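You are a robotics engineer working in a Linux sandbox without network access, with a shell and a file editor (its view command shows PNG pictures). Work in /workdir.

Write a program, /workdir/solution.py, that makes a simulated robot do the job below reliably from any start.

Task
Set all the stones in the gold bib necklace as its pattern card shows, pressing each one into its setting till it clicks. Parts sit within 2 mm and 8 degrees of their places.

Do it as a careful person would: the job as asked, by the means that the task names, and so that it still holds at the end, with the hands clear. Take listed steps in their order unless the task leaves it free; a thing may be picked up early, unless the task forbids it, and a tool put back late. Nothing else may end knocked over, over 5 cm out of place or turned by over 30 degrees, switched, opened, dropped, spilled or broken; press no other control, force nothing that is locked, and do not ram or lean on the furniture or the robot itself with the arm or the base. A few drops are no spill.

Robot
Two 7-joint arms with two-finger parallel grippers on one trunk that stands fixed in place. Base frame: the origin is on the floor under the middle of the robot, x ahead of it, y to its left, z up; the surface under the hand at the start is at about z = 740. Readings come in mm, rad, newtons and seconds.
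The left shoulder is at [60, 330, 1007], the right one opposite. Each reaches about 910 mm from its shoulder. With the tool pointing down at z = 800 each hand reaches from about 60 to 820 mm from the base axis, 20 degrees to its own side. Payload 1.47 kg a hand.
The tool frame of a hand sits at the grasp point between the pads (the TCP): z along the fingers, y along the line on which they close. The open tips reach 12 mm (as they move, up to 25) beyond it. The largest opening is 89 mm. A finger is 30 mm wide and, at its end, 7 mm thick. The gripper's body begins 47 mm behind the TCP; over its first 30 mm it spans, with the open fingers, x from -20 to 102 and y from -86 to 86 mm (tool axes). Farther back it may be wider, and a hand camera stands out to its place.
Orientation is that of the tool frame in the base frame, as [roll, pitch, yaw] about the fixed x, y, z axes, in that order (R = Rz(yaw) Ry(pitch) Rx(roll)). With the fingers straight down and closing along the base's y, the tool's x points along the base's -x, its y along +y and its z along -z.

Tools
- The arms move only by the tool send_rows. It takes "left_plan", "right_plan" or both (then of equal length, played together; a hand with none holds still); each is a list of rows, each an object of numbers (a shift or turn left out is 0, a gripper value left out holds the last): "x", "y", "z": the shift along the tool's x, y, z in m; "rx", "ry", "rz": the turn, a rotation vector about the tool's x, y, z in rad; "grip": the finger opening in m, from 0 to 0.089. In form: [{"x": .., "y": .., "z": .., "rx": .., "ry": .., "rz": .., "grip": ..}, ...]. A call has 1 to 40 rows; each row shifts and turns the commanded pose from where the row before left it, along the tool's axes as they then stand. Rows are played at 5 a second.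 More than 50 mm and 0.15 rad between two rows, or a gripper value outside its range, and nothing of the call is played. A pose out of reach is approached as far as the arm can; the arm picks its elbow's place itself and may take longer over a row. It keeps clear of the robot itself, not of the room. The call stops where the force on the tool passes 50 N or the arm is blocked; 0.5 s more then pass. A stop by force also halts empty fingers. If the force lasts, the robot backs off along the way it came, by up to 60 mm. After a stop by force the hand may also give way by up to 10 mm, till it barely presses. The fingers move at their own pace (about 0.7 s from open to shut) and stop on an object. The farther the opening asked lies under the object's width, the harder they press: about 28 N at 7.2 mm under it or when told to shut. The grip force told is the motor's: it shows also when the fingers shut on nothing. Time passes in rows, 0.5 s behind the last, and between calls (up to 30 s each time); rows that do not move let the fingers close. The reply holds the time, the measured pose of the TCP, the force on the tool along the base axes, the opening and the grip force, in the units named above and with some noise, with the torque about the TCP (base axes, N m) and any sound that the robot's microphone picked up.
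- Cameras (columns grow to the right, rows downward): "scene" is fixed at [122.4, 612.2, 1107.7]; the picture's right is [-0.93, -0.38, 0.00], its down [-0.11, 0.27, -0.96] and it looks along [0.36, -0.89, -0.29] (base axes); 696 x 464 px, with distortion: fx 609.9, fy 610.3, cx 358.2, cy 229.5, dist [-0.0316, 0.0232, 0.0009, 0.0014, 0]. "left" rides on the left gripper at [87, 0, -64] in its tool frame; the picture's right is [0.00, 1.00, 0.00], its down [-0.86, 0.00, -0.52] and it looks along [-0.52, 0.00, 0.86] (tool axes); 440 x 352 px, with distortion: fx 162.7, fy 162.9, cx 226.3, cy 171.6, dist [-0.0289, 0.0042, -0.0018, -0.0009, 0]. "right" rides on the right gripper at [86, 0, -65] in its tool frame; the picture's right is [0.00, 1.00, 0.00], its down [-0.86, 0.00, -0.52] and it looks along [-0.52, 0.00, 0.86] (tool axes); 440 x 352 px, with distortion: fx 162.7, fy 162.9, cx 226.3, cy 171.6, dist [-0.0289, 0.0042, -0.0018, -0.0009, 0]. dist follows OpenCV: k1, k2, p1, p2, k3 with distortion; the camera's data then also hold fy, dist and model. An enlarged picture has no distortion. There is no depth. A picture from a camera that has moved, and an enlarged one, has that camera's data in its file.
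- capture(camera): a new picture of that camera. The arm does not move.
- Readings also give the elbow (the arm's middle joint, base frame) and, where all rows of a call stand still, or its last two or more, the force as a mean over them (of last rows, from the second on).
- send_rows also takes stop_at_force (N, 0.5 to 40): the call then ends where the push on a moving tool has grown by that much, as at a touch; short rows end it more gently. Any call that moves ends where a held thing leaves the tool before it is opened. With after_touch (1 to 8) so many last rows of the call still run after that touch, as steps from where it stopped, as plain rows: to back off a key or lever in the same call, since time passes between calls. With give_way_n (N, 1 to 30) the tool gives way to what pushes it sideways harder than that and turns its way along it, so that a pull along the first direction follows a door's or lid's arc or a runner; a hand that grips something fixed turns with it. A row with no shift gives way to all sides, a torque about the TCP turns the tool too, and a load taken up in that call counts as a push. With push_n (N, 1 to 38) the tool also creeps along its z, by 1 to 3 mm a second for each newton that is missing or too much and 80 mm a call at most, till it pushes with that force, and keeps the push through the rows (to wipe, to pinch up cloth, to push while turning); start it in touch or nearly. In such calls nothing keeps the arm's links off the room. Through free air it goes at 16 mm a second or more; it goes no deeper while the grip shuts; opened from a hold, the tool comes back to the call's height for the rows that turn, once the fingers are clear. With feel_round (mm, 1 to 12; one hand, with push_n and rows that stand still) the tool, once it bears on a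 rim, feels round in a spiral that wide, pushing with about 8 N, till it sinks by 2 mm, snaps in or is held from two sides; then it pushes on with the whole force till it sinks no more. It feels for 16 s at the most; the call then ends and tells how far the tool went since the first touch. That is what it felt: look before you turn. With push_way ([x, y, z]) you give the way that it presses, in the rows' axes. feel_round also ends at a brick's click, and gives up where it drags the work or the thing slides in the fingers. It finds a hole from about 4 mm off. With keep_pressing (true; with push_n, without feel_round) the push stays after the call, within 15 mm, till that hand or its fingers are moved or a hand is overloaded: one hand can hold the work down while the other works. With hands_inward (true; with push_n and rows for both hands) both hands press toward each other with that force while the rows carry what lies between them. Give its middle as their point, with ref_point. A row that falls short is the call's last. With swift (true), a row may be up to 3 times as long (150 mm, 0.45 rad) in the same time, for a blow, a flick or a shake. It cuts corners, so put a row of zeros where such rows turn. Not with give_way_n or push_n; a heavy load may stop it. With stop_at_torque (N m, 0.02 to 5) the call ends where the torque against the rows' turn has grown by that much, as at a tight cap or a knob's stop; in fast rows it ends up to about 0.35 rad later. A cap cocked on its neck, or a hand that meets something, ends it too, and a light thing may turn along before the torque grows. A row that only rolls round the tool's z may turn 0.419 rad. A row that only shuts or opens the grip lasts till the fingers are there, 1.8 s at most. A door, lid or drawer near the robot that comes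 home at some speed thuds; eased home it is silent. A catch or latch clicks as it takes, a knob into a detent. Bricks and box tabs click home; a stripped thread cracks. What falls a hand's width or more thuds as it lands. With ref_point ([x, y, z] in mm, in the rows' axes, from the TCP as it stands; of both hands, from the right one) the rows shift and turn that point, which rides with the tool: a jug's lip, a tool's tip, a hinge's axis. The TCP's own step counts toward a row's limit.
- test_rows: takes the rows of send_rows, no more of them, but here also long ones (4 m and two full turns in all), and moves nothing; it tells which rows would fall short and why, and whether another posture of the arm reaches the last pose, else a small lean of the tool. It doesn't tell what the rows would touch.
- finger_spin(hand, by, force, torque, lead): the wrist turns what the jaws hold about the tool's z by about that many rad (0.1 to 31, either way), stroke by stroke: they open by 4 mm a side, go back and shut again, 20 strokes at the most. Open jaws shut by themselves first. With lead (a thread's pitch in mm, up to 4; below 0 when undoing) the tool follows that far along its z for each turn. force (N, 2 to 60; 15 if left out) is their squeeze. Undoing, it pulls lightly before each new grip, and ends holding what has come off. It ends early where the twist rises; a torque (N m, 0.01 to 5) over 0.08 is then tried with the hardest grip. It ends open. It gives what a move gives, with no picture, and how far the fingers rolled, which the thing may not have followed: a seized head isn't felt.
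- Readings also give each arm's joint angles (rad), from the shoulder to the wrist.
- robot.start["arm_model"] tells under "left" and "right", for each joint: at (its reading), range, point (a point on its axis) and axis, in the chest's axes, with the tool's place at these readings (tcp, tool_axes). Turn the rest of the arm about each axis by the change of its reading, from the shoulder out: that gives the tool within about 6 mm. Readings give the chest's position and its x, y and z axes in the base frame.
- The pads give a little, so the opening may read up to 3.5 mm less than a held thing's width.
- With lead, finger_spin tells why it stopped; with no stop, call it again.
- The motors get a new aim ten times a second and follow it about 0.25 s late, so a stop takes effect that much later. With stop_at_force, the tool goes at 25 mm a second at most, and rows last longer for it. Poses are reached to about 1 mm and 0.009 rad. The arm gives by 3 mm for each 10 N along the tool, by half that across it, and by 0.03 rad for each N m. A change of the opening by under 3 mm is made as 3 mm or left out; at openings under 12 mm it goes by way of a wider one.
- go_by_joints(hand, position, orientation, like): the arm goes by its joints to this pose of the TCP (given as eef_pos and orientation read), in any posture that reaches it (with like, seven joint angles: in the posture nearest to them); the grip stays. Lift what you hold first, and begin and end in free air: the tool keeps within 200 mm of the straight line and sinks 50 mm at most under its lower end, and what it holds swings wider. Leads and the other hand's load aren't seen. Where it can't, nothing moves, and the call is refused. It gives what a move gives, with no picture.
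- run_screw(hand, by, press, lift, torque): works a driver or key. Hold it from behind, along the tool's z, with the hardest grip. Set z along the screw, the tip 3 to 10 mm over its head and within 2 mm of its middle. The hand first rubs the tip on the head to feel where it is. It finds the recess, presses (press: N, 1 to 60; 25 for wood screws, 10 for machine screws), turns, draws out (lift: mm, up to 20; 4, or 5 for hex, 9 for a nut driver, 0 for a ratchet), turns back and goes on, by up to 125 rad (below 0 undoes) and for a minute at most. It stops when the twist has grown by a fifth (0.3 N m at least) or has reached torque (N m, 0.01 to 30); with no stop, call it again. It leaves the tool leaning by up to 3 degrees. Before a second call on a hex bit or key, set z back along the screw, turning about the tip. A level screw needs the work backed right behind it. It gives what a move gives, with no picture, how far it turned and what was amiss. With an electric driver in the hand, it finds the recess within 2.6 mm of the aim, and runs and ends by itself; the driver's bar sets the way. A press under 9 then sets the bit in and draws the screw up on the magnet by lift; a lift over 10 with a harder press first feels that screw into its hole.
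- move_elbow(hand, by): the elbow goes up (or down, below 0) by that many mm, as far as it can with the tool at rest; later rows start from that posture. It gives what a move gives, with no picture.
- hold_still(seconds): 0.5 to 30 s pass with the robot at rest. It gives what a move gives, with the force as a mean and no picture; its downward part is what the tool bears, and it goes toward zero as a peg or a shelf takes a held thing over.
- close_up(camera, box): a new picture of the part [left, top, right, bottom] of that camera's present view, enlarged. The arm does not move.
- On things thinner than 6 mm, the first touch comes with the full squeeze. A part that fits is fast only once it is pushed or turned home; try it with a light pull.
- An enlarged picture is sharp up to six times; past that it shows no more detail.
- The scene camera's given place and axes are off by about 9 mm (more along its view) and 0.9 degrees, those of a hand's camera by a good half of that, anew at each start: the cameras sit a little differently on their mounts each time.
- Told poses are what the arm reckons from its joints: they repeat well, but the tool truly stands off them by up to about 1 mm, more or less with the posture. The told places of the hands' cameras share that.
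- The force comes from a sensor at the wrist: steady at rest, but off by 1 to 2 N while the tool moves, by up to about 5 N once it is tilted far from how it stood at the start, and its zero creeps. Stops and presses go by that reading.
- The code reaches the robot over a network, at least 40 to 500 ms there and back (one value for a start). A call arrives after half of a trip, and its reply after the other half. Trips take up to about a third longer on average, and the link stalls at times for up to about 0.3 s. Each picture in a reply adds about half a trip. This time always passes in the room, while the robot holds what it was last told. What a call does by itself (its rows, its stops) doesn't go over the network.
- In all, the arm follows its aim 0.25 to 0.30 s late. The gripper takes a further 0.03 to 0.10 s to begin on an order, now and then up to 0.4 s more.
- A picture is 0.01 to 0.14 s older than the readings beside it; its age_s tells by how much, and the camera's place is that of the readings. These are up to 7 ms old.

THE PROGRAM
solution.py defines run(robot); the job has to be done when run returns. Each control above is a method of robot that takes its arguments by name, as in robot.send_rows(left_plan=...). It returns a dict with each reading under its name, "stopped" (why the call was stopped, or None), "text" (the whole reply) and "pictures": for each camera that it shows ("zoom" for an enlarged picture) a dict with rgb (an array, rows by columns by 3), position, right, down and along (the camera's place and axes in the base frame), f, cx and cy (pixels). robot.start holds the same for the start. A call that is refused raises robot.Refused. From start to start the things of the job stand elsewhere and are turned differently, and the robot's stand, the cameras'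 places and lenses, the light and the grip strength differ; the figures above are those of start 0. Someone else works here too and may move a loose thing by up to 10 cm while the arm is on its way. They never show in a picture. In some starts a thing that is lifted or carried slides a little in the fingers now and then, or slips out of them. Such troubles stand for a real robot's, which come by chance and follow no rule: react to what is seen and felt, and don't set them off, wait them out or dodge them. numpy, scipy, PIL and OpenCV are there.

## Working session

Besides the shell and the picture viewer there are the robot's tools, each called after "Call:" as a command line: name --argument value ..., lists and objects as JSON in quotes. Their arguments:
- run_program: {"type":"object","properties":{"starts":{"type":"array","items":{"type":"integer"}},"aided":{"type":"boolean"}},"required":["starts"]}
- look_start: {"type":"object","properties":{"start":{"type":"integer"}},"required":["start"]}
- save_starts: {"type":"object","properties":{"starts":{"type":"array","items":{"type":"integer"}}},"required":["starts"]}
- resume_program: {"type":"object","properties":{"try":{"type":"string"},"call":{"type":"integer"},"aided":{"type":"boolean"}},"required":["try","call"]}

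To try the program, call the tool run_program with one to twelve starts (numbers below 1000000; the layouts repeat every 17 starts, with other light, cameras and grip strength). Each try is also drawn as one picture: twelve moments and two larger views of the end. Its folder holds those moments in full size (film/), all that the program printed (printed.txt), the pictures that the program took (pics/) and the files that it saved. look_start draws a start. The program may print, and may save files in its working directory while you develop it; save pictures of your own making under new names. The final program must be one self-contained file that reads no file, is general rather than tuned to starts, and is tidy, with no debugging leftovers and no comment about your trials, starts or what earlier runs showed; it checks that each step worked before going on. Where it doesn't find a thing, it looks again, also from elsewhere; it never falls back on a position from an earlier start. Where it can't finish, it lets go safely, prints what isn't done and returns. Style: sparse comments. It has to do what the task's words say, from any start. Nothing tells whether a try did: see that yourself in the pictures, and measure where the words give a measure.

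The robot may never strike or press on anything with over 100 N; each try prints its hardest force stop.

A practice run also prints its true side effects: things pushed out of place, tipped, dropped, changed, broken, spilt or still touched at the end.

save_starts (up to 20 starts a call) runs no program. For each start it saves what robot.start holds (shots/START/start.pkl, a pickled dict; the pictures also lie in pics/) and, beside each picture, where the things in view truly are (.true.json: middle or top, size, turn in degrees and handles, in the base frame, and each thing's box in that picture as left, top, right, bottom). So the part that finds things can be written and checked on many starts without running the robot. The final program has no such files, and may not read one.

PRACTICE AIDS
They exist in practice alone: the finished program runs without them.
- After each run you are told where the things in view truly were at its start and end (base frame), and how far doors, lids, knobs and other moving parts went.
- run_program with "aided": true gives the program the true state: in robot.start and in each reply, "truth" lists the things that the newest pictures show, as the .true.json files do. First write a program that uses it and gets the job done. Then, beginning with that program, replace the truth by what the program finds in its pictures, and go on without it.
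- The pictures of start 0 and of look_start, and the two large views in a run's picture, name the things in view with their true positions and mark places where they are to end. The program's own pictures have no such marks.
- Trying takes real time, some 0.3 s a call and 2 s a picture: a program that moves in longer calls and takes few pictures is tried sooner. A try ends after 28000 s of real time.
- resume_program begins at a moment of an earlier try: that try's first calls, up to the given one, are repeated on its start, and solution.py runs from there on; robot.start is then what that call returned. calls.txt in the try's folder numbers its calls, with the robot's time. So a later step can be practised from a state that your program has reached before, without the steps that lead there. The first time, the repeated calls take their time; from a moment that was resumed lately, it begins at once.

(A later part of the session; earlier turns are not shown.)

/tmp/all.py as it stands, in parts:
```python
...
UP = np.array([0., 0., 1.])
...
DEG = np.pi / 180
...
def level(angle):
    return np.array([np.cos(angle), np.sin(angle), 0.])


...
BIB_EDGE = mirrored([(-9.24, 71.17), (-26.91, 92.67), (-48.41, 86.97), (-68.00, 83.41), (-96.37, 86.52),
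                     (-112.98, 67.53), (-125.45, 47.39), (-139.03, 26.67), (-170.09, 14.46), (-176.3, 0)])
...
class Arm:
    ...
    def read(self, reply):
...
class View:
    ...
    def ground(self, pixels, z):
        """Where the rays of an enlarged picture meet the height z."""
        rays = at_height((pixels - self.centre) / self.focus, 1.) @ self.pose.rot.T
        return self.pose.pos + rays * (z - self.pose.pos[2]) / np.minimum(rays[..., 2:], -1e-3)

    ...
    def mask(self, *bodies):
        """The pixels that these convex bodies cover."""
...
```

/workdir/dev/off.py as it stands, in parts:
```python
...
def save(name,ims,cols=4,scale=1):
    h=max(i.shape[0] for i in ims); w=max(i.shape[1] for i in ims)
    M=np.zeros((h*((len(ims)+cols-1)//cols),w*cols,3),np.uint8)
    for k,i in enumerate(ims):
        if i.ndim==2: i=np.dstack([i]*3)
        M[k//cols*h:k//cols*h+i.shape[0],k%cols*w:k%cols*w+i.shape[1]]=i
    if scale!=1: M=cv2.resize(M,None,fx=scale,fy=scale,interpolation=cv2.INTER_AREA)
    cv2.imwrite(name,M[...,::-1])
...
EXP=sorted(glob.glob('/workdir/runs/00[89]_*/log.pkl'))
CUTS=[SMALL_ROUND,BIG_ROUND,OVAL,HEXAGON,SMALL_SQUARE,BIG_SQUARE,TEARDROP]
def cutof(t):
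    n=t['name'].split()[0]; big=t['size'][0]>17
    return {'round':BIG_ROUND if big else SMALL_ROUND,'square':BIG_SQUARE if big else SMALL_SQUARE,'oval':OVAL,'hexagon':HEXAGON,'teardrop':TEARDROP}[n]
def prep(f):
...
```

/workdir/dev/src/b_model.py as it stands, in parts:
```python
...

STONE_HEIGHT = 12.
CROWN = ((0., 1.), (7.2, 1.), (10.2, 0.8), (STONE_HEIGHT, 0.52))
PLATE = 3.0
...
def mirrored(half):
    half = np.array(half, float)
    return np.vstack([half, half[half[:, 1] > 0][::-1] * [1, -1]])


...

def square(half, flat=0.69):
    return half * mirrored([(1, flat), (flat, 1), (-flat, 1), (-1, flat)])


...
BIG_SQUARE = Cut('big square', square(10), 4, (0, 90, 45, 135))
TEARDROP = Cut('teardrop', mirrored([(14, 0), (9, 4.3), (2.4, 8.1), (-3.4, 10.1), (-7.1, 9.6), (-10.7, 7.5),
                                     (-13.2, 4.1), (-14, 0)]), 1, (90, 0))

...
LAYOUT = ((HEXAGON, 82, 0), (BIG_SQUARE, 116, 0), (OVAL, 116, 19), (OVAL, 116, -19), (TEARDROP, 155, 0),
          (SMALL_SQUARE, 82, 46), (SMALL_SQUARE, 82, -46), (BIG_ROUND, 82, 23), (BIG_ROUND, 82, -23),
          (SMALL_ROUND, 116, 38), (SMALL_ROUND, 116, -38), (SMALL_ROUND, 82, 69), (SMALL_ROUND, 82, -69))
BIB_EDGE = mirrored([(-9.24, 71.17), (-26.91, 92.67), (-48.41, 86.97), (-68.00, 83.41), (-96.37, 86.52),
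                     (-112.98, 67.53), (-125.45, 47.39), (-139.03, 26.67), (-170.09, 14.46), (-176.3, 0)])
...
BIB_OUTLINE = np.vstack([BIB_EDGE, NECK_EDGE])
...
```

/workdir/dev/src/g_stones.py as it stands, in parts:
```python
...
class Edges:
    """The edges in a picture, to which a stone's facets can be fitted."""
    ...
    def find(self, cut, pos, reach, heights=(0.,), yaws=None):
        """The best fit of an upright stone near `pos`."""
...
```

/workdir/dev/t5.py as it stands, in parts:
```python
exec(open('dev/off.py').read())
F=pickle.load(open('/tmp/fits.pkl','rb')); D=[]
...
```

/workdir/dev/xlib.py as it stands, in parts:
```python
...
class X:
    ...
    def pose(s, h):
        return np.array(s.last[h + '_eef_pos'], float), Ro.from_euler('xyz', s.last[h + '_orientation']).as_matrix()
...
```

View /tmp/m.png

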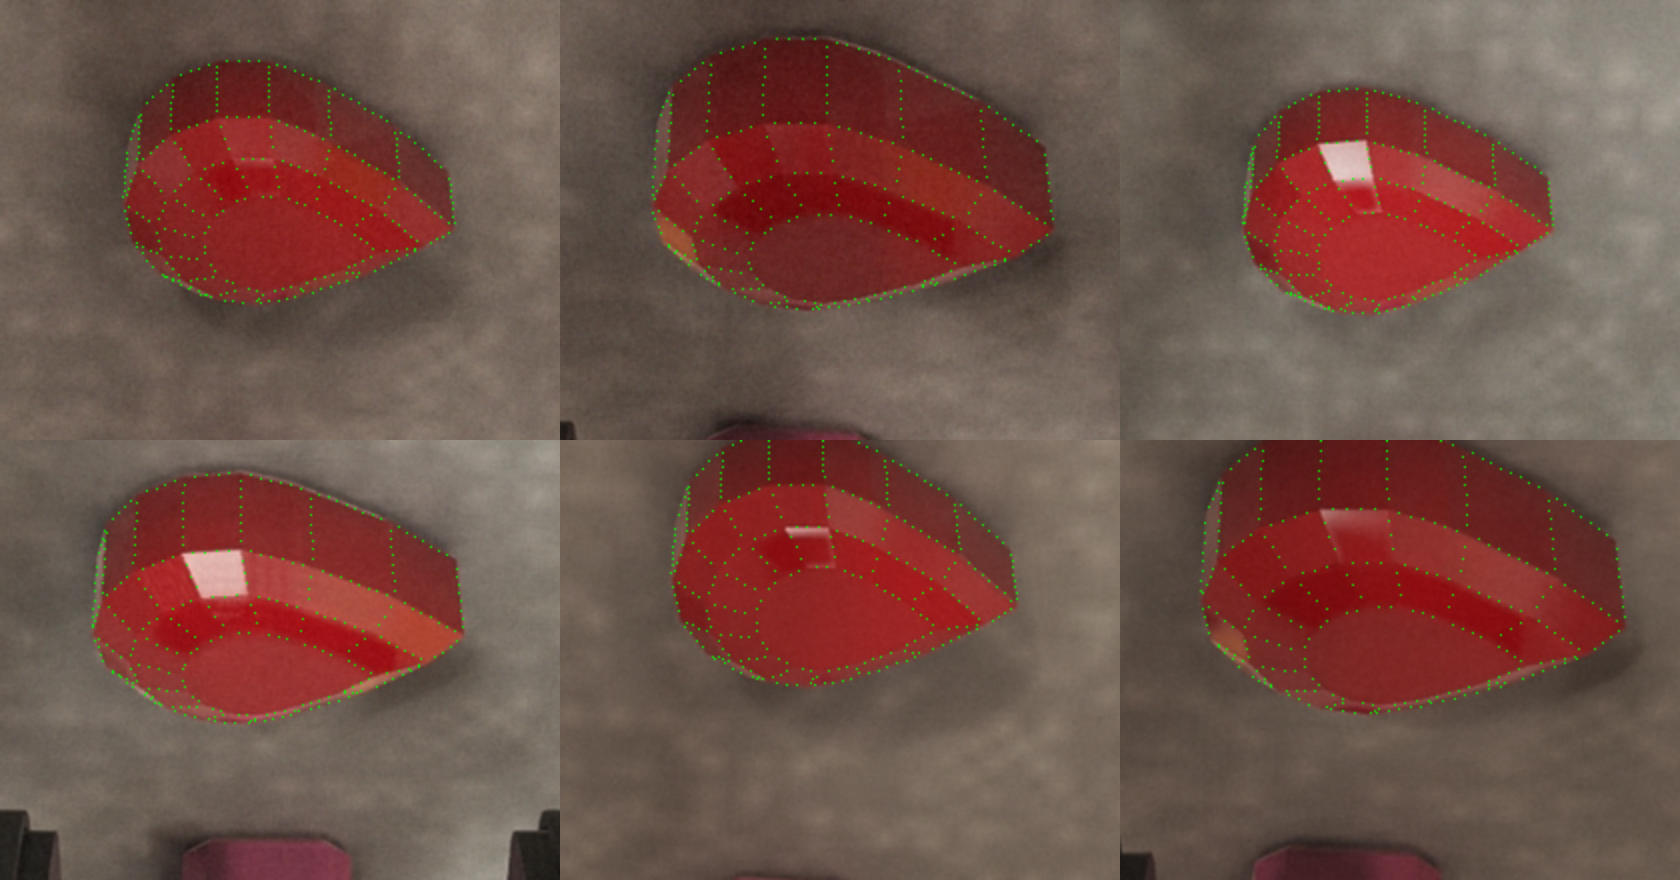

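```bash
cd /workdir; python3 - <<'E'
s=open('dev/src/b_model.py').read()
s=s.replace("STONE_HEIGHT = 12.","STONE_HEIGHT = 11.45").replace("(7.2, 1.), (10.2, 0.8)","(7.5, 1.), (10.1, 0.8)").replace("flat=0.69","flat=0.7")
s=s.replace("""[(14, 0), (9, 4.3), (2.4, 8.1), (-3.4, 10.1), (-7.1, 9.6), (-10.7, 7.5),
                                     (-13.2, 4.1), (-14, 0)]""","""[(14.1, 0), (8.6, 4.45), (2.35, 8.05), (-2.9, 10), (-7.1, 9.55), (-10.7, 7.45),
                                     (-13.15, 4.05), (-14.05, 0)]""")
s=s.replace("BIB_EDGE = mirrored(","SEATS = [np.array([-r * np.cos(a * DEG), r * np.sin(a * DEG), 0.]) for _, r, a in LAYOUT]\nBIB_EDGE = mirrored(")
open('dev/src/b_model.py','w').write(s)
E
cat > dev/src/f_card.py <<'E'

# ---------------------------------------------------------------- reading the card

def tint(rgb, white):
    """A colour without its brightness and without the cast of the light."""
    rgb = (np.asarray(rgb, float) + 4) / white
    return rgb / rgb.max(-1, keepdims=True)


def whitening(mask):
    """The affine map that takes a round unit blob to the mask's mean and spread."""
    points = np.argwhere(mask)[:, ::-1]
    values, axes = np.linalg.eigh(np.cov(points.T))
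    return np.vstack([np.c_[axes * np.sqrt(values) @ axes.T, points.mean(0)], [0, 0, 1]])


def read_card(rgb):
    """Finds the drawn bib in an upright picture. Gives the paper's colour and the tint at each seat, or None."""
    def drawn(points):
        return np.array([120., 20.]) - np.asarray(points, float)[:, 1::-1]

    shape = np.zeros((220, 240), np.uint8)
    cv2.fillPoly(shape, [drawn(BIB_OUTLINE).round().astype(np.int32)], 1)
    red, green, blue = np.moveaxis(cv2.GaussianBlur(rgb, (0, 0), 1.).astype(float) + 1, 2, 0)
    best, best_warp = 0.88, None
    for limit in (0.5, 0.58, 0.66, 0.74):
        yellow = (blue < limit * green) & (green > 0.75 * red) & (green < 1.1 * red)
        labels, count = ndimage.label(ndimage.binary_fill_holes(ndimage.binary_closing(yellow, iterations=2)))
        for label in np.flatnonzero(np.bincount(labels.ravel())[1:] > 1200) + 1:
            blob = (labels == label).astype(np.float32)
            warp = (whitening(blob) @ np.linalg.inv(whitening(shape))).astype(np.float32)
            try:
                for blur in (31, 11, 5):
                    match, warp = cv2.findTransformECC(shape.astype(np.float32), blob, warp, cv2.MOTION_HOMOGRAPHY,
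                                                       (3, 60, 1e-5), None, blur)
            except cv2.error:
                continue
            if match > best:
                best, best_warp = match, warp
    if best_warp is None:
        return None
    flat = cv2.warpPerspective(rgb, best_warp, shape.shape[::-1], flags=cv2.INTER_LINEAR | cv2.WARP_INVERSE_MAP)
    spots = drawn(np.vstack([[-35, 0, 0], SEATS])).round().astype(int)
    paper, *colours = (np.median(flat[y - 3:y + 4, x - 3:x + 4], (0, 1)) for x, y in spots)
    if tint(paper, 1.).min() < 0.6 or min(colour.max() for colour in colours) < 0.25 * paper.max():
        return None
    return paper / paper.max(), tint(colours, paper)

E
cat >> dev/src/g_stones.py <<'E'

def blobs(view, z):
    """Pixels of stone-sized patches that differ from what lies all round them."""
    scale = view.focus[0] / (view.pose.pos[2] - z)
    image = np.log(cv2.GaussianBlur(view.rgb.astype(np.float32), (0, 0), 2.2 * scale) + 12)
    image -= 0.45 * image.mean(2, keepdims=True)
    contrasts = []
    for angle in np.arange(12) * np.pi / 6:
        shift = np.c_[np.eye(2), 18 * scale * level(angle)[:2]]
        beside = cv2.warpAffine(image, shift, image.shape[1::-1], borderMode=cv2.BORDER_REPLICATE)
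        contrasts.append(np.linalg.norm(image - beside, axis=2))
    contrast = cv2.GaussianBlur(np.sort(contrasts, 0)[1], (0, 0), 2.5 * scale) * view.free
    peaks = (contrast == ndimage.maximum_filter(contrast, int(24 * scale))) & (contrast > 0.1)
    return np.argwhere(peaks)[:, ::-1].astype(float), contrast[peaks]


def colour_of(view, cut, pose):
    inside = view.mask(pose(0.8 * cut.corners + UP)) & view.free
    pixels = view.rgb[inside > 0].astype(float)
    if not len(pixels):
        return np.ones(3)
    return np.median(pixels / (pixels.sum(1, keepdims=True) + 1), 0) * np.median(pixels.sum(1))

E
cat > dev/t6.py <<'E'
exec(open('dev/off.py').read())
ims=[]
for f in EXP:
    V,T,bib=prep(f); t0=time.time()
    rs=[read_card(v.rgb) for v in V if v.tag in('card','first','survey')]
    print(f[23:25],[r is not None for r in rs],round(time.time()-t0,1))
    r=rs[-1] or r0 if '15' not in f else (np.array([1,.95,.9]),None)
    if r[1] is not None: print(r[0],r[1][[0,1,2,4,5,7,9,11]].round(2).tolist())
    out=[];fp=[]
    for v in V:
        if v.tag!='tile': continue
        px,c=blobs(v,752); im=v.rgb.copy(); E=Edges(v)
        for p,cc in zip(px,c):
            P=v.ground(p,751)-7*UP; d=[np.hypot(*(np.array(t['centre'][:2])-P[:2])) for t in T]; t=T[int(np.argmin(d))]
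            if (p<18).any() or (p>[422,333]).any(): continue
            cv2.circle(im,tuple(p.astype(int).tolist()),18,(255,255,0),1)
            fits=[E.find(k,P,4) for k in CUTS]; sc=[a[0] for a in fits]; k=int(np.argmax(sc))
            if min(d)<8:
                j=CUTS.index(cutof(t)); out.append(f"{CUTS[j].name[:7]} c{cc:.2f} {sc[j]:.2f}/{max(sc[:j]+sc[j+1:]):.2f} {(100*tint(colour_of(v,CUTS[j],fits[j][1]),r[0])).astype(int).tolist()}")
            else: fp.append(f'{cc:.2f}:{sc[k]:.2f}')
        ims.append(im)
    print('  ',' | '.join(out)); print('   false',' '.join(fp))
save('/tmp/m.png',ims,4,.8)
E
python3 dev/t6.py
```

```text
15 [True, True, True] 3.0
   small r c0.39 0.40/0.27 [100, 99, 99] | oval c0.76 0.42/0.31 [31, 44, 100] | teardro c0.81 0.42/0.31 [100, 25, 26] | small s c0.41 0.47/0.34 [100, 49, 69] | small r c0.60 0.40/0.29 [70, 40, 100] | hexagon c0.51 0.49/0.31 [49, 100, 98] | big squ c0.32 0.49/0.39 [43, 100, 51] | big rou c0.80 0.40/0.39 [100, 65, 25] | oval c0.87 0.41/0.31 [27, 44, 100] | small r c0.30 0.31/0.28 [98, 99, 100] | big rou c0.91 0.39/0.34 [100, 60, 18] | small r c0.67 0.41/0.27 [69, 38, 100] | big squ c0.53 0.38/0.32 [54, 100, 58]
   false 0.10:0.09 0.16:0.13 0.26:0.32 0.15:0.11 0.11:0.07 0.12:0.11 0.11:0.13 0.11:0.15 0.12:0.12 0.10:0.08 0.12:0.11 0.13:0.15 0.11:0.08 0.15:0.15 0.11:0.08 0.14:0.18 0.14:0.11 0.18:0.19 0.18:0.11 0.12:0.12 0.31:0.38 0.16:0.11 0.19:0.12 0.11:0.16 0.17:0.11 0.27:0.31 0.15:0.15 0.18:0.11 0.27:0.23 0.15:0.12 0.15:0.12 0.19:0.11 0.15:0.12 0.37:0.26 0.31:0.21 0.18:0.15 0.25:0.19 0.17:0.14 0.13:0.22 0.33:0.19 0.21:0.20 0.12:0.24 0.13:0.28 0.14:0.17 0.29:0.16 0.32:0.15 0.26:0.30 0.12:0.14 0.12:0.15 0.14:0.11 0.15:0.18 0.23:0.08 0.13:0.12 0.11:0.09 0.10:0.10 0.12:0.12 0.26:0.31 0.14:0.15 0.17:0.16 0.17:0.28 0.19:0.16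 0.37:0.18 0.15:0.16 0.23:0.16 0.17:0.06 0.14:0.08 0.18:0.17 0.30:0.14 0.24:0.16 0.25:0.31 0.16:0.19 0.17:0.10 0.18:0.11 0.25:0.10 0.23:0.21 0.21:0.24 0.48:0.45 0.18:0.13 0.16:0.11 0.17:0.10 0.25:0.30 0.16:0.13
33 [True, False, True, True] 2.2
[0.988 1.    0.98 ] [[0.39, 0.99, 1.0], [0.44, 1.0, 0.59], [0.37, 0.59, 1.0], [1.0, 0.33, 0.37], [1.0, 0.67, 0.85], [1.0, 0.75, 0.32], [0.75, 0.46, 1.0], [1.0, 0.94, 0.73]]
   small r c0.30 0.37/0.25 [100, 99, 99] | oval c0.71 0.43/0.29 [30, 46, 100] | small s c0.36 0.47/0.32 [100, 55, 74] | teardro c0.70 0.43/0.30 [100, 29, 30] | small r c0.58 0.40/0.28 [72, 42, 100] | hexagon c0.62 0.53/0.32 [41, 100, 96] | big rou c0.78 0.41/0.38 [100, 71, 29] | oval c0.87 0.40/0.34 [30, 49, 100] | big rou c0.86 0.40/0.35 [100, 68, 22] | small r c0.65 0.41/0.28 [73, 41, 100] | big squ c0.55 0.37/0.28 [64, 100, 66] | big rou c0.77 0.39/0.38 [100, 73, 30]
   false 0.22:0.10 0.14:0.08 0.10:0.09 0.13:0.14 0.16:0.09 0.18:0.13 0.11:0.15 0.10:0.10 0.12:0.10 0.16:0.09 0.12:0.10 0.16:0.15 0.14:0.18 0.12:0.11 0.11:0.07 0.23:0.17 0.12:0.12 0.31:0.24 0.13:0.11 0.13:0.13 0.23:0.28 0.41:0.27 0.35:0.21 0.32:0.19 0.32:0.15 0.13:0.22 0.17:0.21 0.12:0.23 0.13:0.29 0.14:0.17 0.24:0.18 0.21:0.30 0.12:0.16 0.14:0.14 0.21:0.15 0.22:0.16 0.13:0.08 0.13:0.22 0.16:0.28 0.23:0.20 0.37:0.19 0.25:0.21 0.15:0.17 0.29:0.15 0.12:0.10 0.20:0.24 0.24:0.21 0.13:0.12 0.44:0.42 0.20:0.08 0.25:0.24 0.10:0.10 0.12:0.09 0.11:0.05 0.10:0.12 0.21:0.16 0.13:0.14 0.12:0.18
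40 [True, False, True, True] 4.9
[1.    0.978 0.933] [[0.4, 1.0, 0.99], [0.43, 1.0, 0.55], [0.36, 0.54, 1.0], [1.0, 0.31, 0.35], [1.0, 0.66, 0.84], [1.0, 0.74, 0.3], [0.76, 0.48, 1.0], [0.96, 0.97, 1.0]]
   teardro c0.83 0.44/0.32 [100, 24, 25] | small s c0.34 0.50/0.30 [100, 52, 72] | small r c0.58 0.40/0.27 [71, 39, 100] | hexagon c0.78 0.49/0.31 [39, 100, 97] | big squ c0.74 0.56/0.40 [37, 100, 47] | big rou c1.05 0.40/0.37 [100, 67, 19] | small r c0.26 0.30/0.27 [97, 98, 100] | oval c0.91 0.43/0.32 [28, 45, 100] | big rou c0.85 0.40/0.36 [100, 62, 19] | small r c0.36 0.40/0.26 [99, 99, 100] | oval c0.77 0.42/0.29 [29, 44, 100] | teardro c0.82 0.44/0.31 [100, 24, 25] | small s c0.35 0.51/0.30 [100, 52, 71] | small r c0.66 0.41/0.28 [72, 41, 100]
   false 0.16:0.10 0.23:0.08 0.14:0.06 0.15:0.09 0.11:0.10 0.17:0.10 0.18:0.14 0.14:0.15 0.20:0.21 0.14:0.15 0.12:0.09 0.15:0.09 0.13:0.11 0.12:0.11 0.12:0.06 0.15:0.09 0.27:0.27 0.31:0.23 0.48:0.46 0.18:0.10 0.17:0.10 0.40:0.28 0.12:0.12 0.17:0.11 0.27:0.19 0.13:0.25 0.12:0.08 0.17:0.12 0.27:0.27 0.34:0.17 0.20:0.21 0.14:0.26 0.31:0.17 0.11:0.15 0.11:0.11 0.11:0.12 0.17:0.13 0.13:0.17 0.27:0.15 0.16:0.12 0.14:0.07 0.22:0.29 0.14:0.09 0.16:0.12 0.16:0.09 0.22:0.11 0.17:0.13 0.14:0.10 0.24:0.08 0.17:0.10 0.13:0.24 0.15:0.28 0.23:0.20 0.31:0.19 0.11:0.18 0.24:0.19 0.27:0.13 0.24:0.29 0.24:0.21 0.32:0.13 0.15:0.18 0.24:0.11 0.27:0.24 0.16:0.11 0.12:0.09 0.15:0.09 0.25:0.31
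61 [False, True, True, True] 4.8
[1.    0.937 0.851] [[0.38, 1.0, 0.99], [0.42, 1.0, 0.54], [0.36, 0.54, 1.0], [1.0, 0.32, 0.34], [1.0, 0.67, 0.85], [1.0, 0.74, 0.3], [0.75, 0.48, 1.0], [0.96, 0.97, 1.0]]
   oval c0.72 0.41/0.28 [32, 45, 100] | small r c0.37 0.41/0.26 [99, 99, 100] | small s c0.43 0.46/0.34 [100, 49, 66] | teardro c0.71 0.43/0.29 [100, 28, 28] | hexagon c0.58 0.52/0.31 [43, 100, 95] | small r c0.52 0.41/0.29 [73, 42, 100] | big rou c0.89 0.40/0.36 [100, 68, 24] | oval c0.89 0.40/0.32 [29, 46, 100] | small r c0.26 0.31/0.28 [97, 98, 100] | big rou c0.91 0.39/0.35 [100, 63, 19] | small r c0.66 0.39/0.28 [71, 41, 100]
   false 0.17:0.08 0.16:0.10 0.26:0.30 0.15:0.11 0.18:0.08 0.22:0.11 0.16:0.13 0.11:0.15 0.15:0.08 0.11:0.12 0.15:0.11 0.11:0.13 0.16:0.12 0.17:0.13 0.19:0.16 0.11:0.15 0.11:0.11 0.19:0.19 0.15:0.07 0.12:0.17 0.46:0.46 0.54:0.53 0.12:0.13 0.15:0.12 0.25:0.27 0.20:0.12 0.32:0.22 0.11:0.11 0.16:0.13 0.14:0.14 0.39:0.30 0.34:0.24 0.33:0.19 0.13:0.22 0.28:0.18 0.20:0.18 0.33:0.19 0.13:0.15 0.13:0.29 0.14:0.19 0.31:0.15 0.29:0.14 0.24:0.29 0.11:0.16 0.11:0.16 0.13:0.16 0.14:0.15 0.11:0.07 0.23:0.10 0.19:0.08 0.17:0.09 0.25:0.32 0.18:0.12 0.14:0.23 0.17:0.28 0.20:0.17 0.38:0.19 0.24:0.20 0.10:0.12 0.24:0.29 0.25:0.19 0.18:0.16 0.11:0.08 0.20:0.11 0.12:0.17 0.24:0.13 0.25:0.23 0.46:0.47 0.17:0.14 0.53:0.39 0.12:0.13 0.24:0.28 0.21:0.14
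80 [False, True, True, True] 3.7
[1.    0.972 0.925] [[0.36, 0.99, 1.0], [0.41, 1.0, 0.56], [0.34, 0.53, 1.0], [1.0, 0.32, 0.35], [1.0, 0.65, 0.84], [1.0, 0.72, 0.31], [0.72, 0.47, 1.0], [0.96, 0.97, 1.0]]
   teardro c0.94 0.43/0.31 [100, 23, 25] | small s c0.34 0.49/0.29 [100, 55, 75] | small r c0.60 0.40/0.27 [68, 39, 100] | hexagon c0.77 0.51/0.34 [36, 100, 99] | big rou c0.66 0.39/0.40 [100, 69, 33] | oval c0.86 0.42/0.33 [29, 47, 100] | small r c0.24 0.27/0.27 [97, 98, 100] | big rou c0.96 0.40/0.37 [100, 64, 20] | small r c0.31 0.37/0.27 [98, 98, 100] | oval c0.76 0.42/0.30 [28, 43, 100] | teardro c0.27 0.39/0.20 [100, 24, 26] | small r c0.70 0.42/0.29 [67, 36, 100] | big squ c0.75 0.53/0.35 [36, 100, 49] | big rou c0.66 0.40/0.41 [100, 68, 32]
   false 0.29:0.23 0.14:0.09 0.19:0.14 0.14:0.11 0.18:0.13 0.16:0.08 0.19:0.14 0.16:0.21 0.18:0.11 0.15:0.14 0.17:0.20 0.15:0.15 0.11:0.11 0.24:0.26 0.21:0.10 0.22:0.23 0.28:0.24 0.26:0.16 0.18:0.21 0.43:0.28 0.33:0.16 0.28:0.19 0.35:0.21 0.13:0.23 0.11:0.11 0.18:0.04 0.11:0.25 0.12:0.26 0.14:0.18 0.13:0.15 0.28:0.16 0.13:0.13 0.13:0.11 0.18:0.13 0.14:0.16 0.25:0.29 0.15:0.08 0.15:0.09 0.17:0.11 0.23:0.16 0.15:0.10 0.17:0.13 0.15:0.09 0.28:0.33 0.18:0.14 0.14:0.29 0.33:0.20 0.23:0.17 0.11:0.13 0.18:0.18 0.19:0.16 0.25:0.15 0.18:0.12 0.26:0.14 0.21:0.16 0.24:0.16 0.25:0.30 0.11:0.07 0.48:0.44 0.16:0.10 0.24:0.12 0.23:0.21 0.21:0.11 0.15:0.10 0.24:0.27 0.22:0.10 0.13:0.08 0.21:0.19 0.26:0.24/tmp/all.py:443: RuntimeWarning: invalid value encountered in divide
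  return paper / paper.max(), tint(colours, paper)
/tmp/all.py:402: RuntimeWarning: divide by zero encountered in divide
  rgb = (np.asarray(rgb, float) + 4) / white
/tmp/all.py:403: RuntimeWarning: invalid value encountered in divide
  return rgb / rgb.max(-1, keepdims=True)
```

View /tmp/m.png

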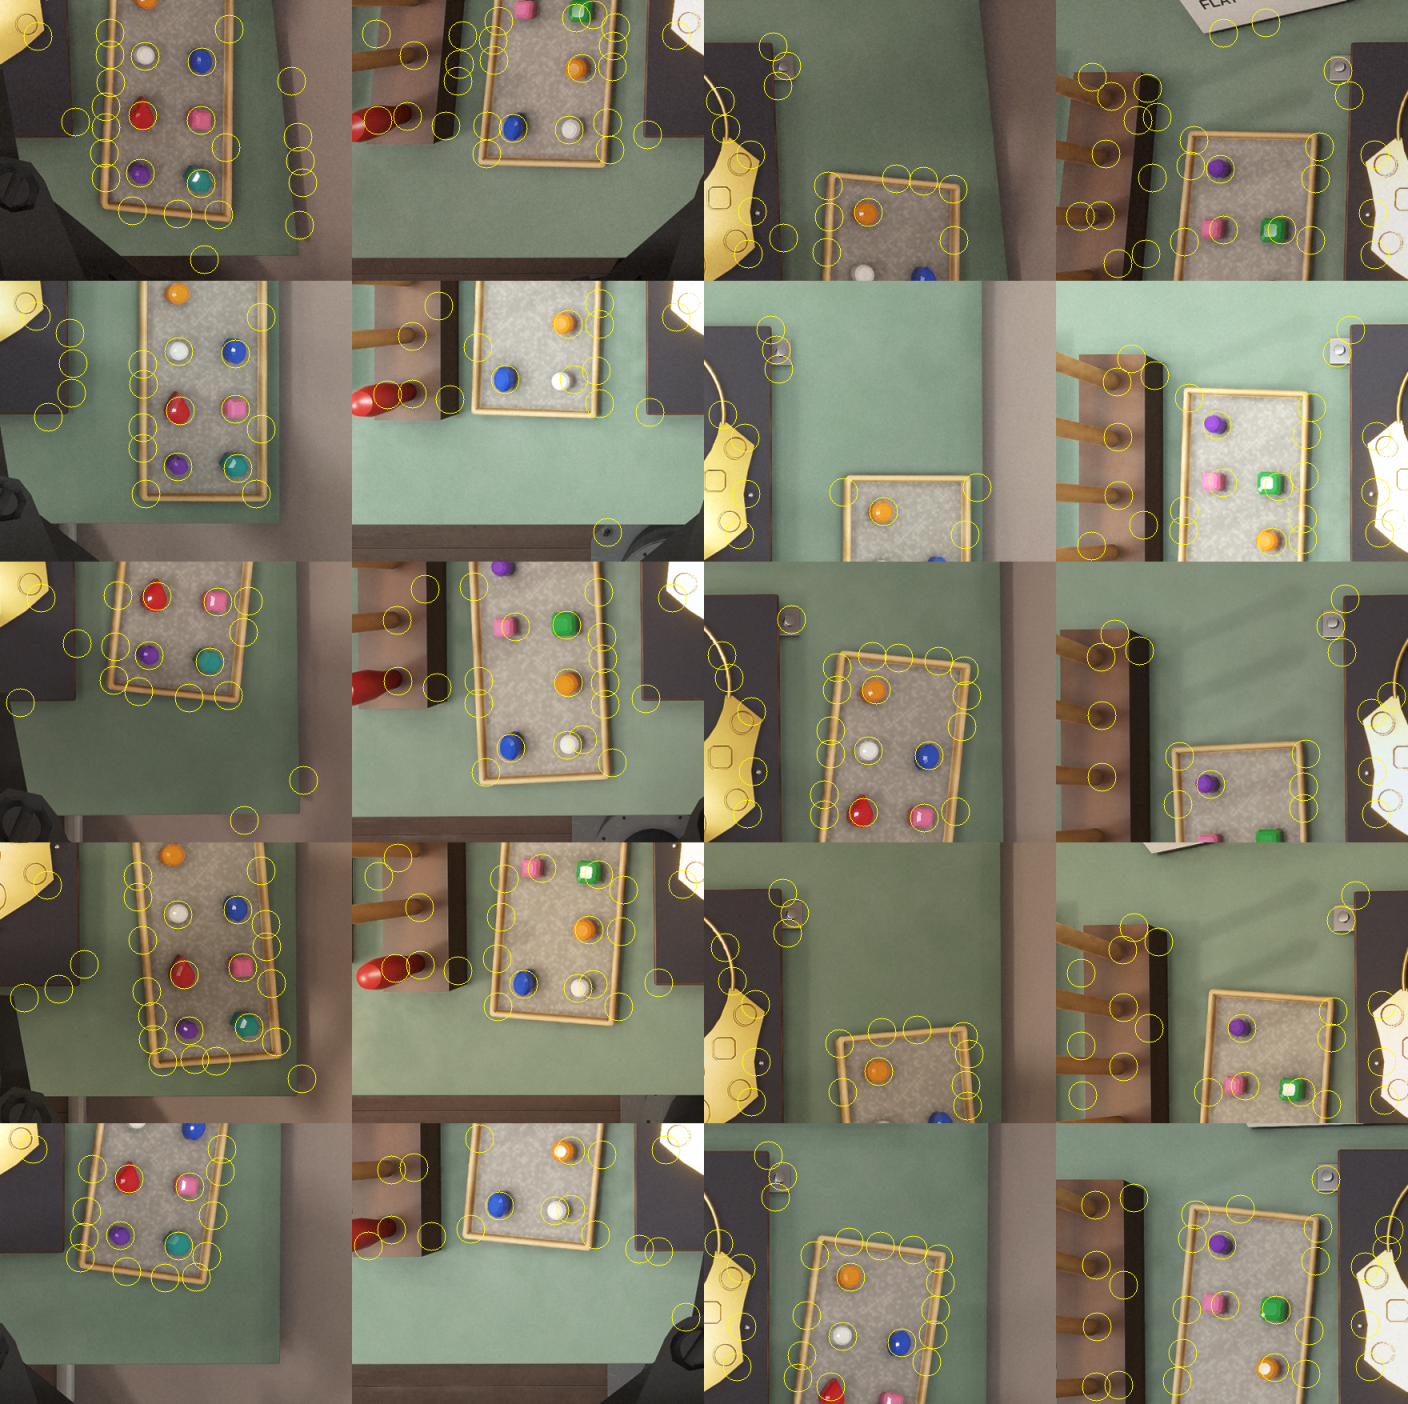

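```bash
cd /workdir; python3 - <<'E'
s=open('dev/src/f_card.py').read()
a=s.index("    shape = np.zeros((220, 240)"); 
s=s[:a]+'''    shape = np.zeros((220, 240), np.float32)
    cv2.fillPoly(shape, [drawn(BIB_OUTLINE).round().astype(np.int32)], 1)
    pierced = shape.copy()
    for (cut, *_), seat in zip(LAYOUT, SEATS):
        cv2.fillPoly(pierced, [drawn(cut.outline + seat[:2]).round().astype(np.int32)], 0)
    red, green, blue = np.moveaxis(cv2.GaussianBlur(rgb, (0, 0), 0.8).astype(float) + 1, 2, 0)
    best, best_warp = 0.85, None
    for limit in (0.5, 0.58, 0.66, 0.74):
        yellow = (blue < limit * green) & (green > 0.78 * red) & (green < 1.08 * red)
        labels, _ = ndimage.label(ndimage.binary_fill_holes(ndimage.binary_closing(yellow, iterations=4)))
        for label in np.flatnonzero(np.bincount(labels.ravel())[1:] > 1500) + 1:
            blob = labels == label
            warp = (whitening(blob) @ np.linalg.inv(whitening(shape))).astype(np.float32)
            try:
                for model, seen, blur in ((shape, blob, 31), (pierced, yellow, 31), (pierced, yellow, 9)):
                    match, warp = cv2.findTransformECC(model, seen.astype(np.float32), warp, cv2.MOTION_HOMOGRAPHY,
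                                                       (3, 40, 1e-5), None, blur)
            except cv2.error:
                continue
            ends = cv2.perspectiveTransform(drawn(BIB_EDGE)[None], warp)[0]
            if match > best and (ends > -3).all() and (ends < np.array(rgb.shape[1::-1]) + 3).all():
                best, best_warp = match, warp
    if best_warp is None:
        return None
    flat = cv2.warpPerspective(rgb, best_warp, shape.shape[::-1], flags=cv2.INTER_LINEAR | cv2.WARP_INVERSE_MAP)
    spots = drawn(np.vstack([[-35, 0, 0], SEATS])).round().astype(int)
    paper, *colours = (np.median(flat[y - 3:y + 4, x - 3:x + 4], (0, 1)) for x, y in spots)
    if paper.min() < 90:
        return None
    read_card.dbg = best, flat
    return paper / paper.max(), tint(colours, paper)

'''
open('dev/src/f_card.py','w').write(s)
s=open('dev/src/g_stones.py').read()
s=s.replace("""    image -= 0.45 * image.mean(2, keepdims=True)
""","")
s=s.replace("""        contrasts.append(np.linalg.norm(image - beside, axis=2))
""","""        brighter = (image - beside).mean(2)
        contrasts.append(np.linalg.norm(image - beside - brighter[..., None], axis=2) + 0.8 * np.maximum(brighter, 0))
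""").replace("(contrast > 0.1)","(contrast > 0.08)")
open('dev/src/g_stones.py','w').write(s)
E
cat > dev/t6.py <<'E'
exec(open('dev/off.py').read())
ims=[]
for f in EXP:
    V,T,bib=prep(f); t0=time.time(); rs=[]
    for v in V:
        if v.tag in('card','first','survey'):
            r=read_card(v.rgb); rs.append(r)
            if r is not None: print(v.tag,v.zoom,round(read_card.dbg[0],2),r[1][[0,7,9,11,12]].round(2).tolist()); ims.append(read_card.dbg[1])
    print(f[23:25],[r is not None for r in rs],round(time.time()-t0,1))
    r=([a for a in rs if a]+[(np.array([1,.95,.9]),)])[0]
    out=[];fp=[]
    for v in V:
        if v.tag!='tile': continue
        px,c=blobs(v,752); E=Edges(v)
        for p,cc in zip(px,c):
            P=v.ground(p,751)-7*UP; d=[np.hypot(*(np.array(t['centre'][:2])-P[:2])) for t in T]; t=T[int(np.argmin(d))]
            if (p<18).any() or (p>[422,333]).any(): continue
            if min(d)<13:
                s,po=E.find(cutof(t),P,7); out.append(f"{cutof(t).name[:7]} c{cc:.2f} d{min(d):.0f} {s:.2f}")
            elif cc>.12:
                fits=[E.find(k,P,7) for k in CUTS]; sc=[a[0] for a in fits]; k=int(np.argmax(sc))
                fp.append(f'{cc:.2f}:{sc[k]:.2f}'+(str((100*tint(colour_of(v,CUTS[k],fits[k][1]),r[0])).astype(int).tolist())+CUTS[k].name if sc[k]>.27 else ''))
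    print('  ',' | '.join(out)); print('   false',len(fp),' '.join(a for a in fp if '[' in a))
save('/tmp/m.png',ims,6,1)
E
python3 dev/t6.py
```

```text
15 [False, False, False] 1.6
   small r c0.39 d1 0.40 | oval c0.74 d2 0.42 | teardro c0.77 d2 0.42 | small s c0.49 d1 0.47 | small r c0.59 d0 0.40 | hexagon c0.58 d2 0.49 | big squ c0.33 d6 0.49 | big rou c0.73 d4 0.40 | oval c0.85 d1 0.41 | small r c0.31 d1 0.31 | big rou c0.90 d2 0.39 | small r c0.61 d1 0.41 | small s c0.37 d1 0.45 | big squ c0.38 d5 0.55
   false 42 0.13:0.31[100, 89, 49]hexagon 0.14:0.28[100, 93, 93]big square 0.21:0.28[99, 98, 100]big square
card False 0.91 [[0.39, 0.99, 1.0], [1.0, 0.76, 0.33], [0.76, 0.5, 1.0], [0.97, 0.98, 1.0], [0.97, 0.98, 1.0]]
card True 0.92 [[0.39, 0.99, 1.0], [1.0, 0.78, 0.37], [0.77, 0.51, 1.0], [0.98, 0.98, 1.0], [0.98, 0.98, 1.0]]
33 [False, False, True, True] 1.0
   small r c0.31 d1 0.37 | oval c0.69 d2 0.43 | small s c0.42 d1 0.47 | teardro c0.68 d4 0.43 | small r c0.56 d2 0.40 | hexagon c0.64 d2 0.53 | big rou c0.72 d3 0.41 | oval c0.81 d1 0.40 | small r c0.21 d3 0.27 | big rou c0.85 d1 0.40 | small r c0.57 d0 0.41 | small s c0.29 d3 0.42 | big squ c0.31 d5 0.54 | big rou c0.72 d3 0.39
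   false 32 0.20:0.27[100, 69, 42]oval 0.20:0.29[100, 31, 25]small square 0.20:0.28[97, 98, 100]big square
card False 0.96 [[0.4, 1.0, 1.0], [1.0, 0.72, 0.29], [0.77, 0.49, 1.0], [0.97, 0.98, 1.0], [0.98, 0.98, 1.0]]
card True 0.99 [[0.39, 1.0, 0.99], [1.0, 0.74, 0.3], [0.75, 0.48, 1.0], [0.95, 0.97, 1.0], [0.97, 0.98, 1.0]]
40 [False, False, True, True] 4.1
   teardro c0.77 d2 0.44 | small s c0.42 d2 0.50 | small r c0.57 d0 0.40 | hexagon c0.77 d1 0.49 | big squ c0.65 d2 0.56 | small s c0.35 d3 0.46 | big rou c1.02 d2 0.40 | small r c0.29 d3 0.30 | oval c0.87 d2 0.43 | big rou c0.84 d2 0.40 | small r c0.38 d1 0.40 | oval c0.75 d1 0.42 | teardro c0.76 d1 0.44 | small s c0.42 d1 0.51 | small r c0.59 d1 0.41
   false 44 0.19:0.28[100, 65, 40]oval 0.18:0.28[100, 31, 25]small square 0.13:0.28[100, 83, 41]hexagon 0.19:0.28[100, 96, 96]big square
card False 0.97 [[0.39, 1.0, 0.99], [1.0, 0.73, 0.29], [0.74, 0.48, 1.0], [0.96, 0.97, 1.0], [0.97, 0.98, 1.0]]
61 [False, False, True, False] 5.8
   oval c0.70 d1 0.41 | small r c0.38 d0 0.41 | small s c0.52 d1 0.46 | teardro c0.69 d2 0.43 | hexagon c0.62 d3 0.52 | small r c0.52 d1 0.41 | small s c0.33 d3 0.47 | big squ c0.36 d2 0.53 | big rou c0.83 d3 0.40 | oval c0.85 d2 0.40 | small r c0.29 d3 0.31 | big rou c0.91 d1 0.39 | small r c0.58 d0 0.39 | small s c0.33 d3 0.47 | big squ c0.36 d2 0.55
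   false 42 0.21:0.28[100, 66, 39]oval 0.19:0.30[100, 30, 24]small square 0.13:0.28[100, 93, 89]big square 0.21:0.28[100, 98, 98]big square
card False 0.96 [[0.37, 0.98, 1.0], [1.0, 0.71, 0.3], [0.73, 0.47, 1.0], [0.97, 0.98, 1.0], [0.97, 0.98, 1.0]]
card True 0.99 [[0.36, 0.99, 1.0], [1.0, 0.73, 0.31], [0.72, 0.47, 1.0], [0.96, 0.98, 1.0], [0.97, 0.98, 1.0]]
80 [False, False, True, True] 2.6
   teardro c0.86 d2 0.43 | small s c0.42 d2 0.49 | small r c0.57 d1 0.40 | hexagon c0.76 d3 0.51 | big rou c0.54 d5 0.39 | oval c0.81 d2 0.42 | small r c0.24 d4 0.27 | big rou c0.94 d1 0.40 | small r c0.31 d1 0.37 | oval c0.73 d0 0.42 | small r c0.63 d2 0.42 | small s c0.35 d1 0.44 | big squ c0.64 d1 0.53 | big rou c0.55 d5 0.40
   false 48 0.18:0.28[100, 33, 26]small square 0.18:0.29[96, 96, 100]small square 0.18:0.27[100, 68, 42]oval
```

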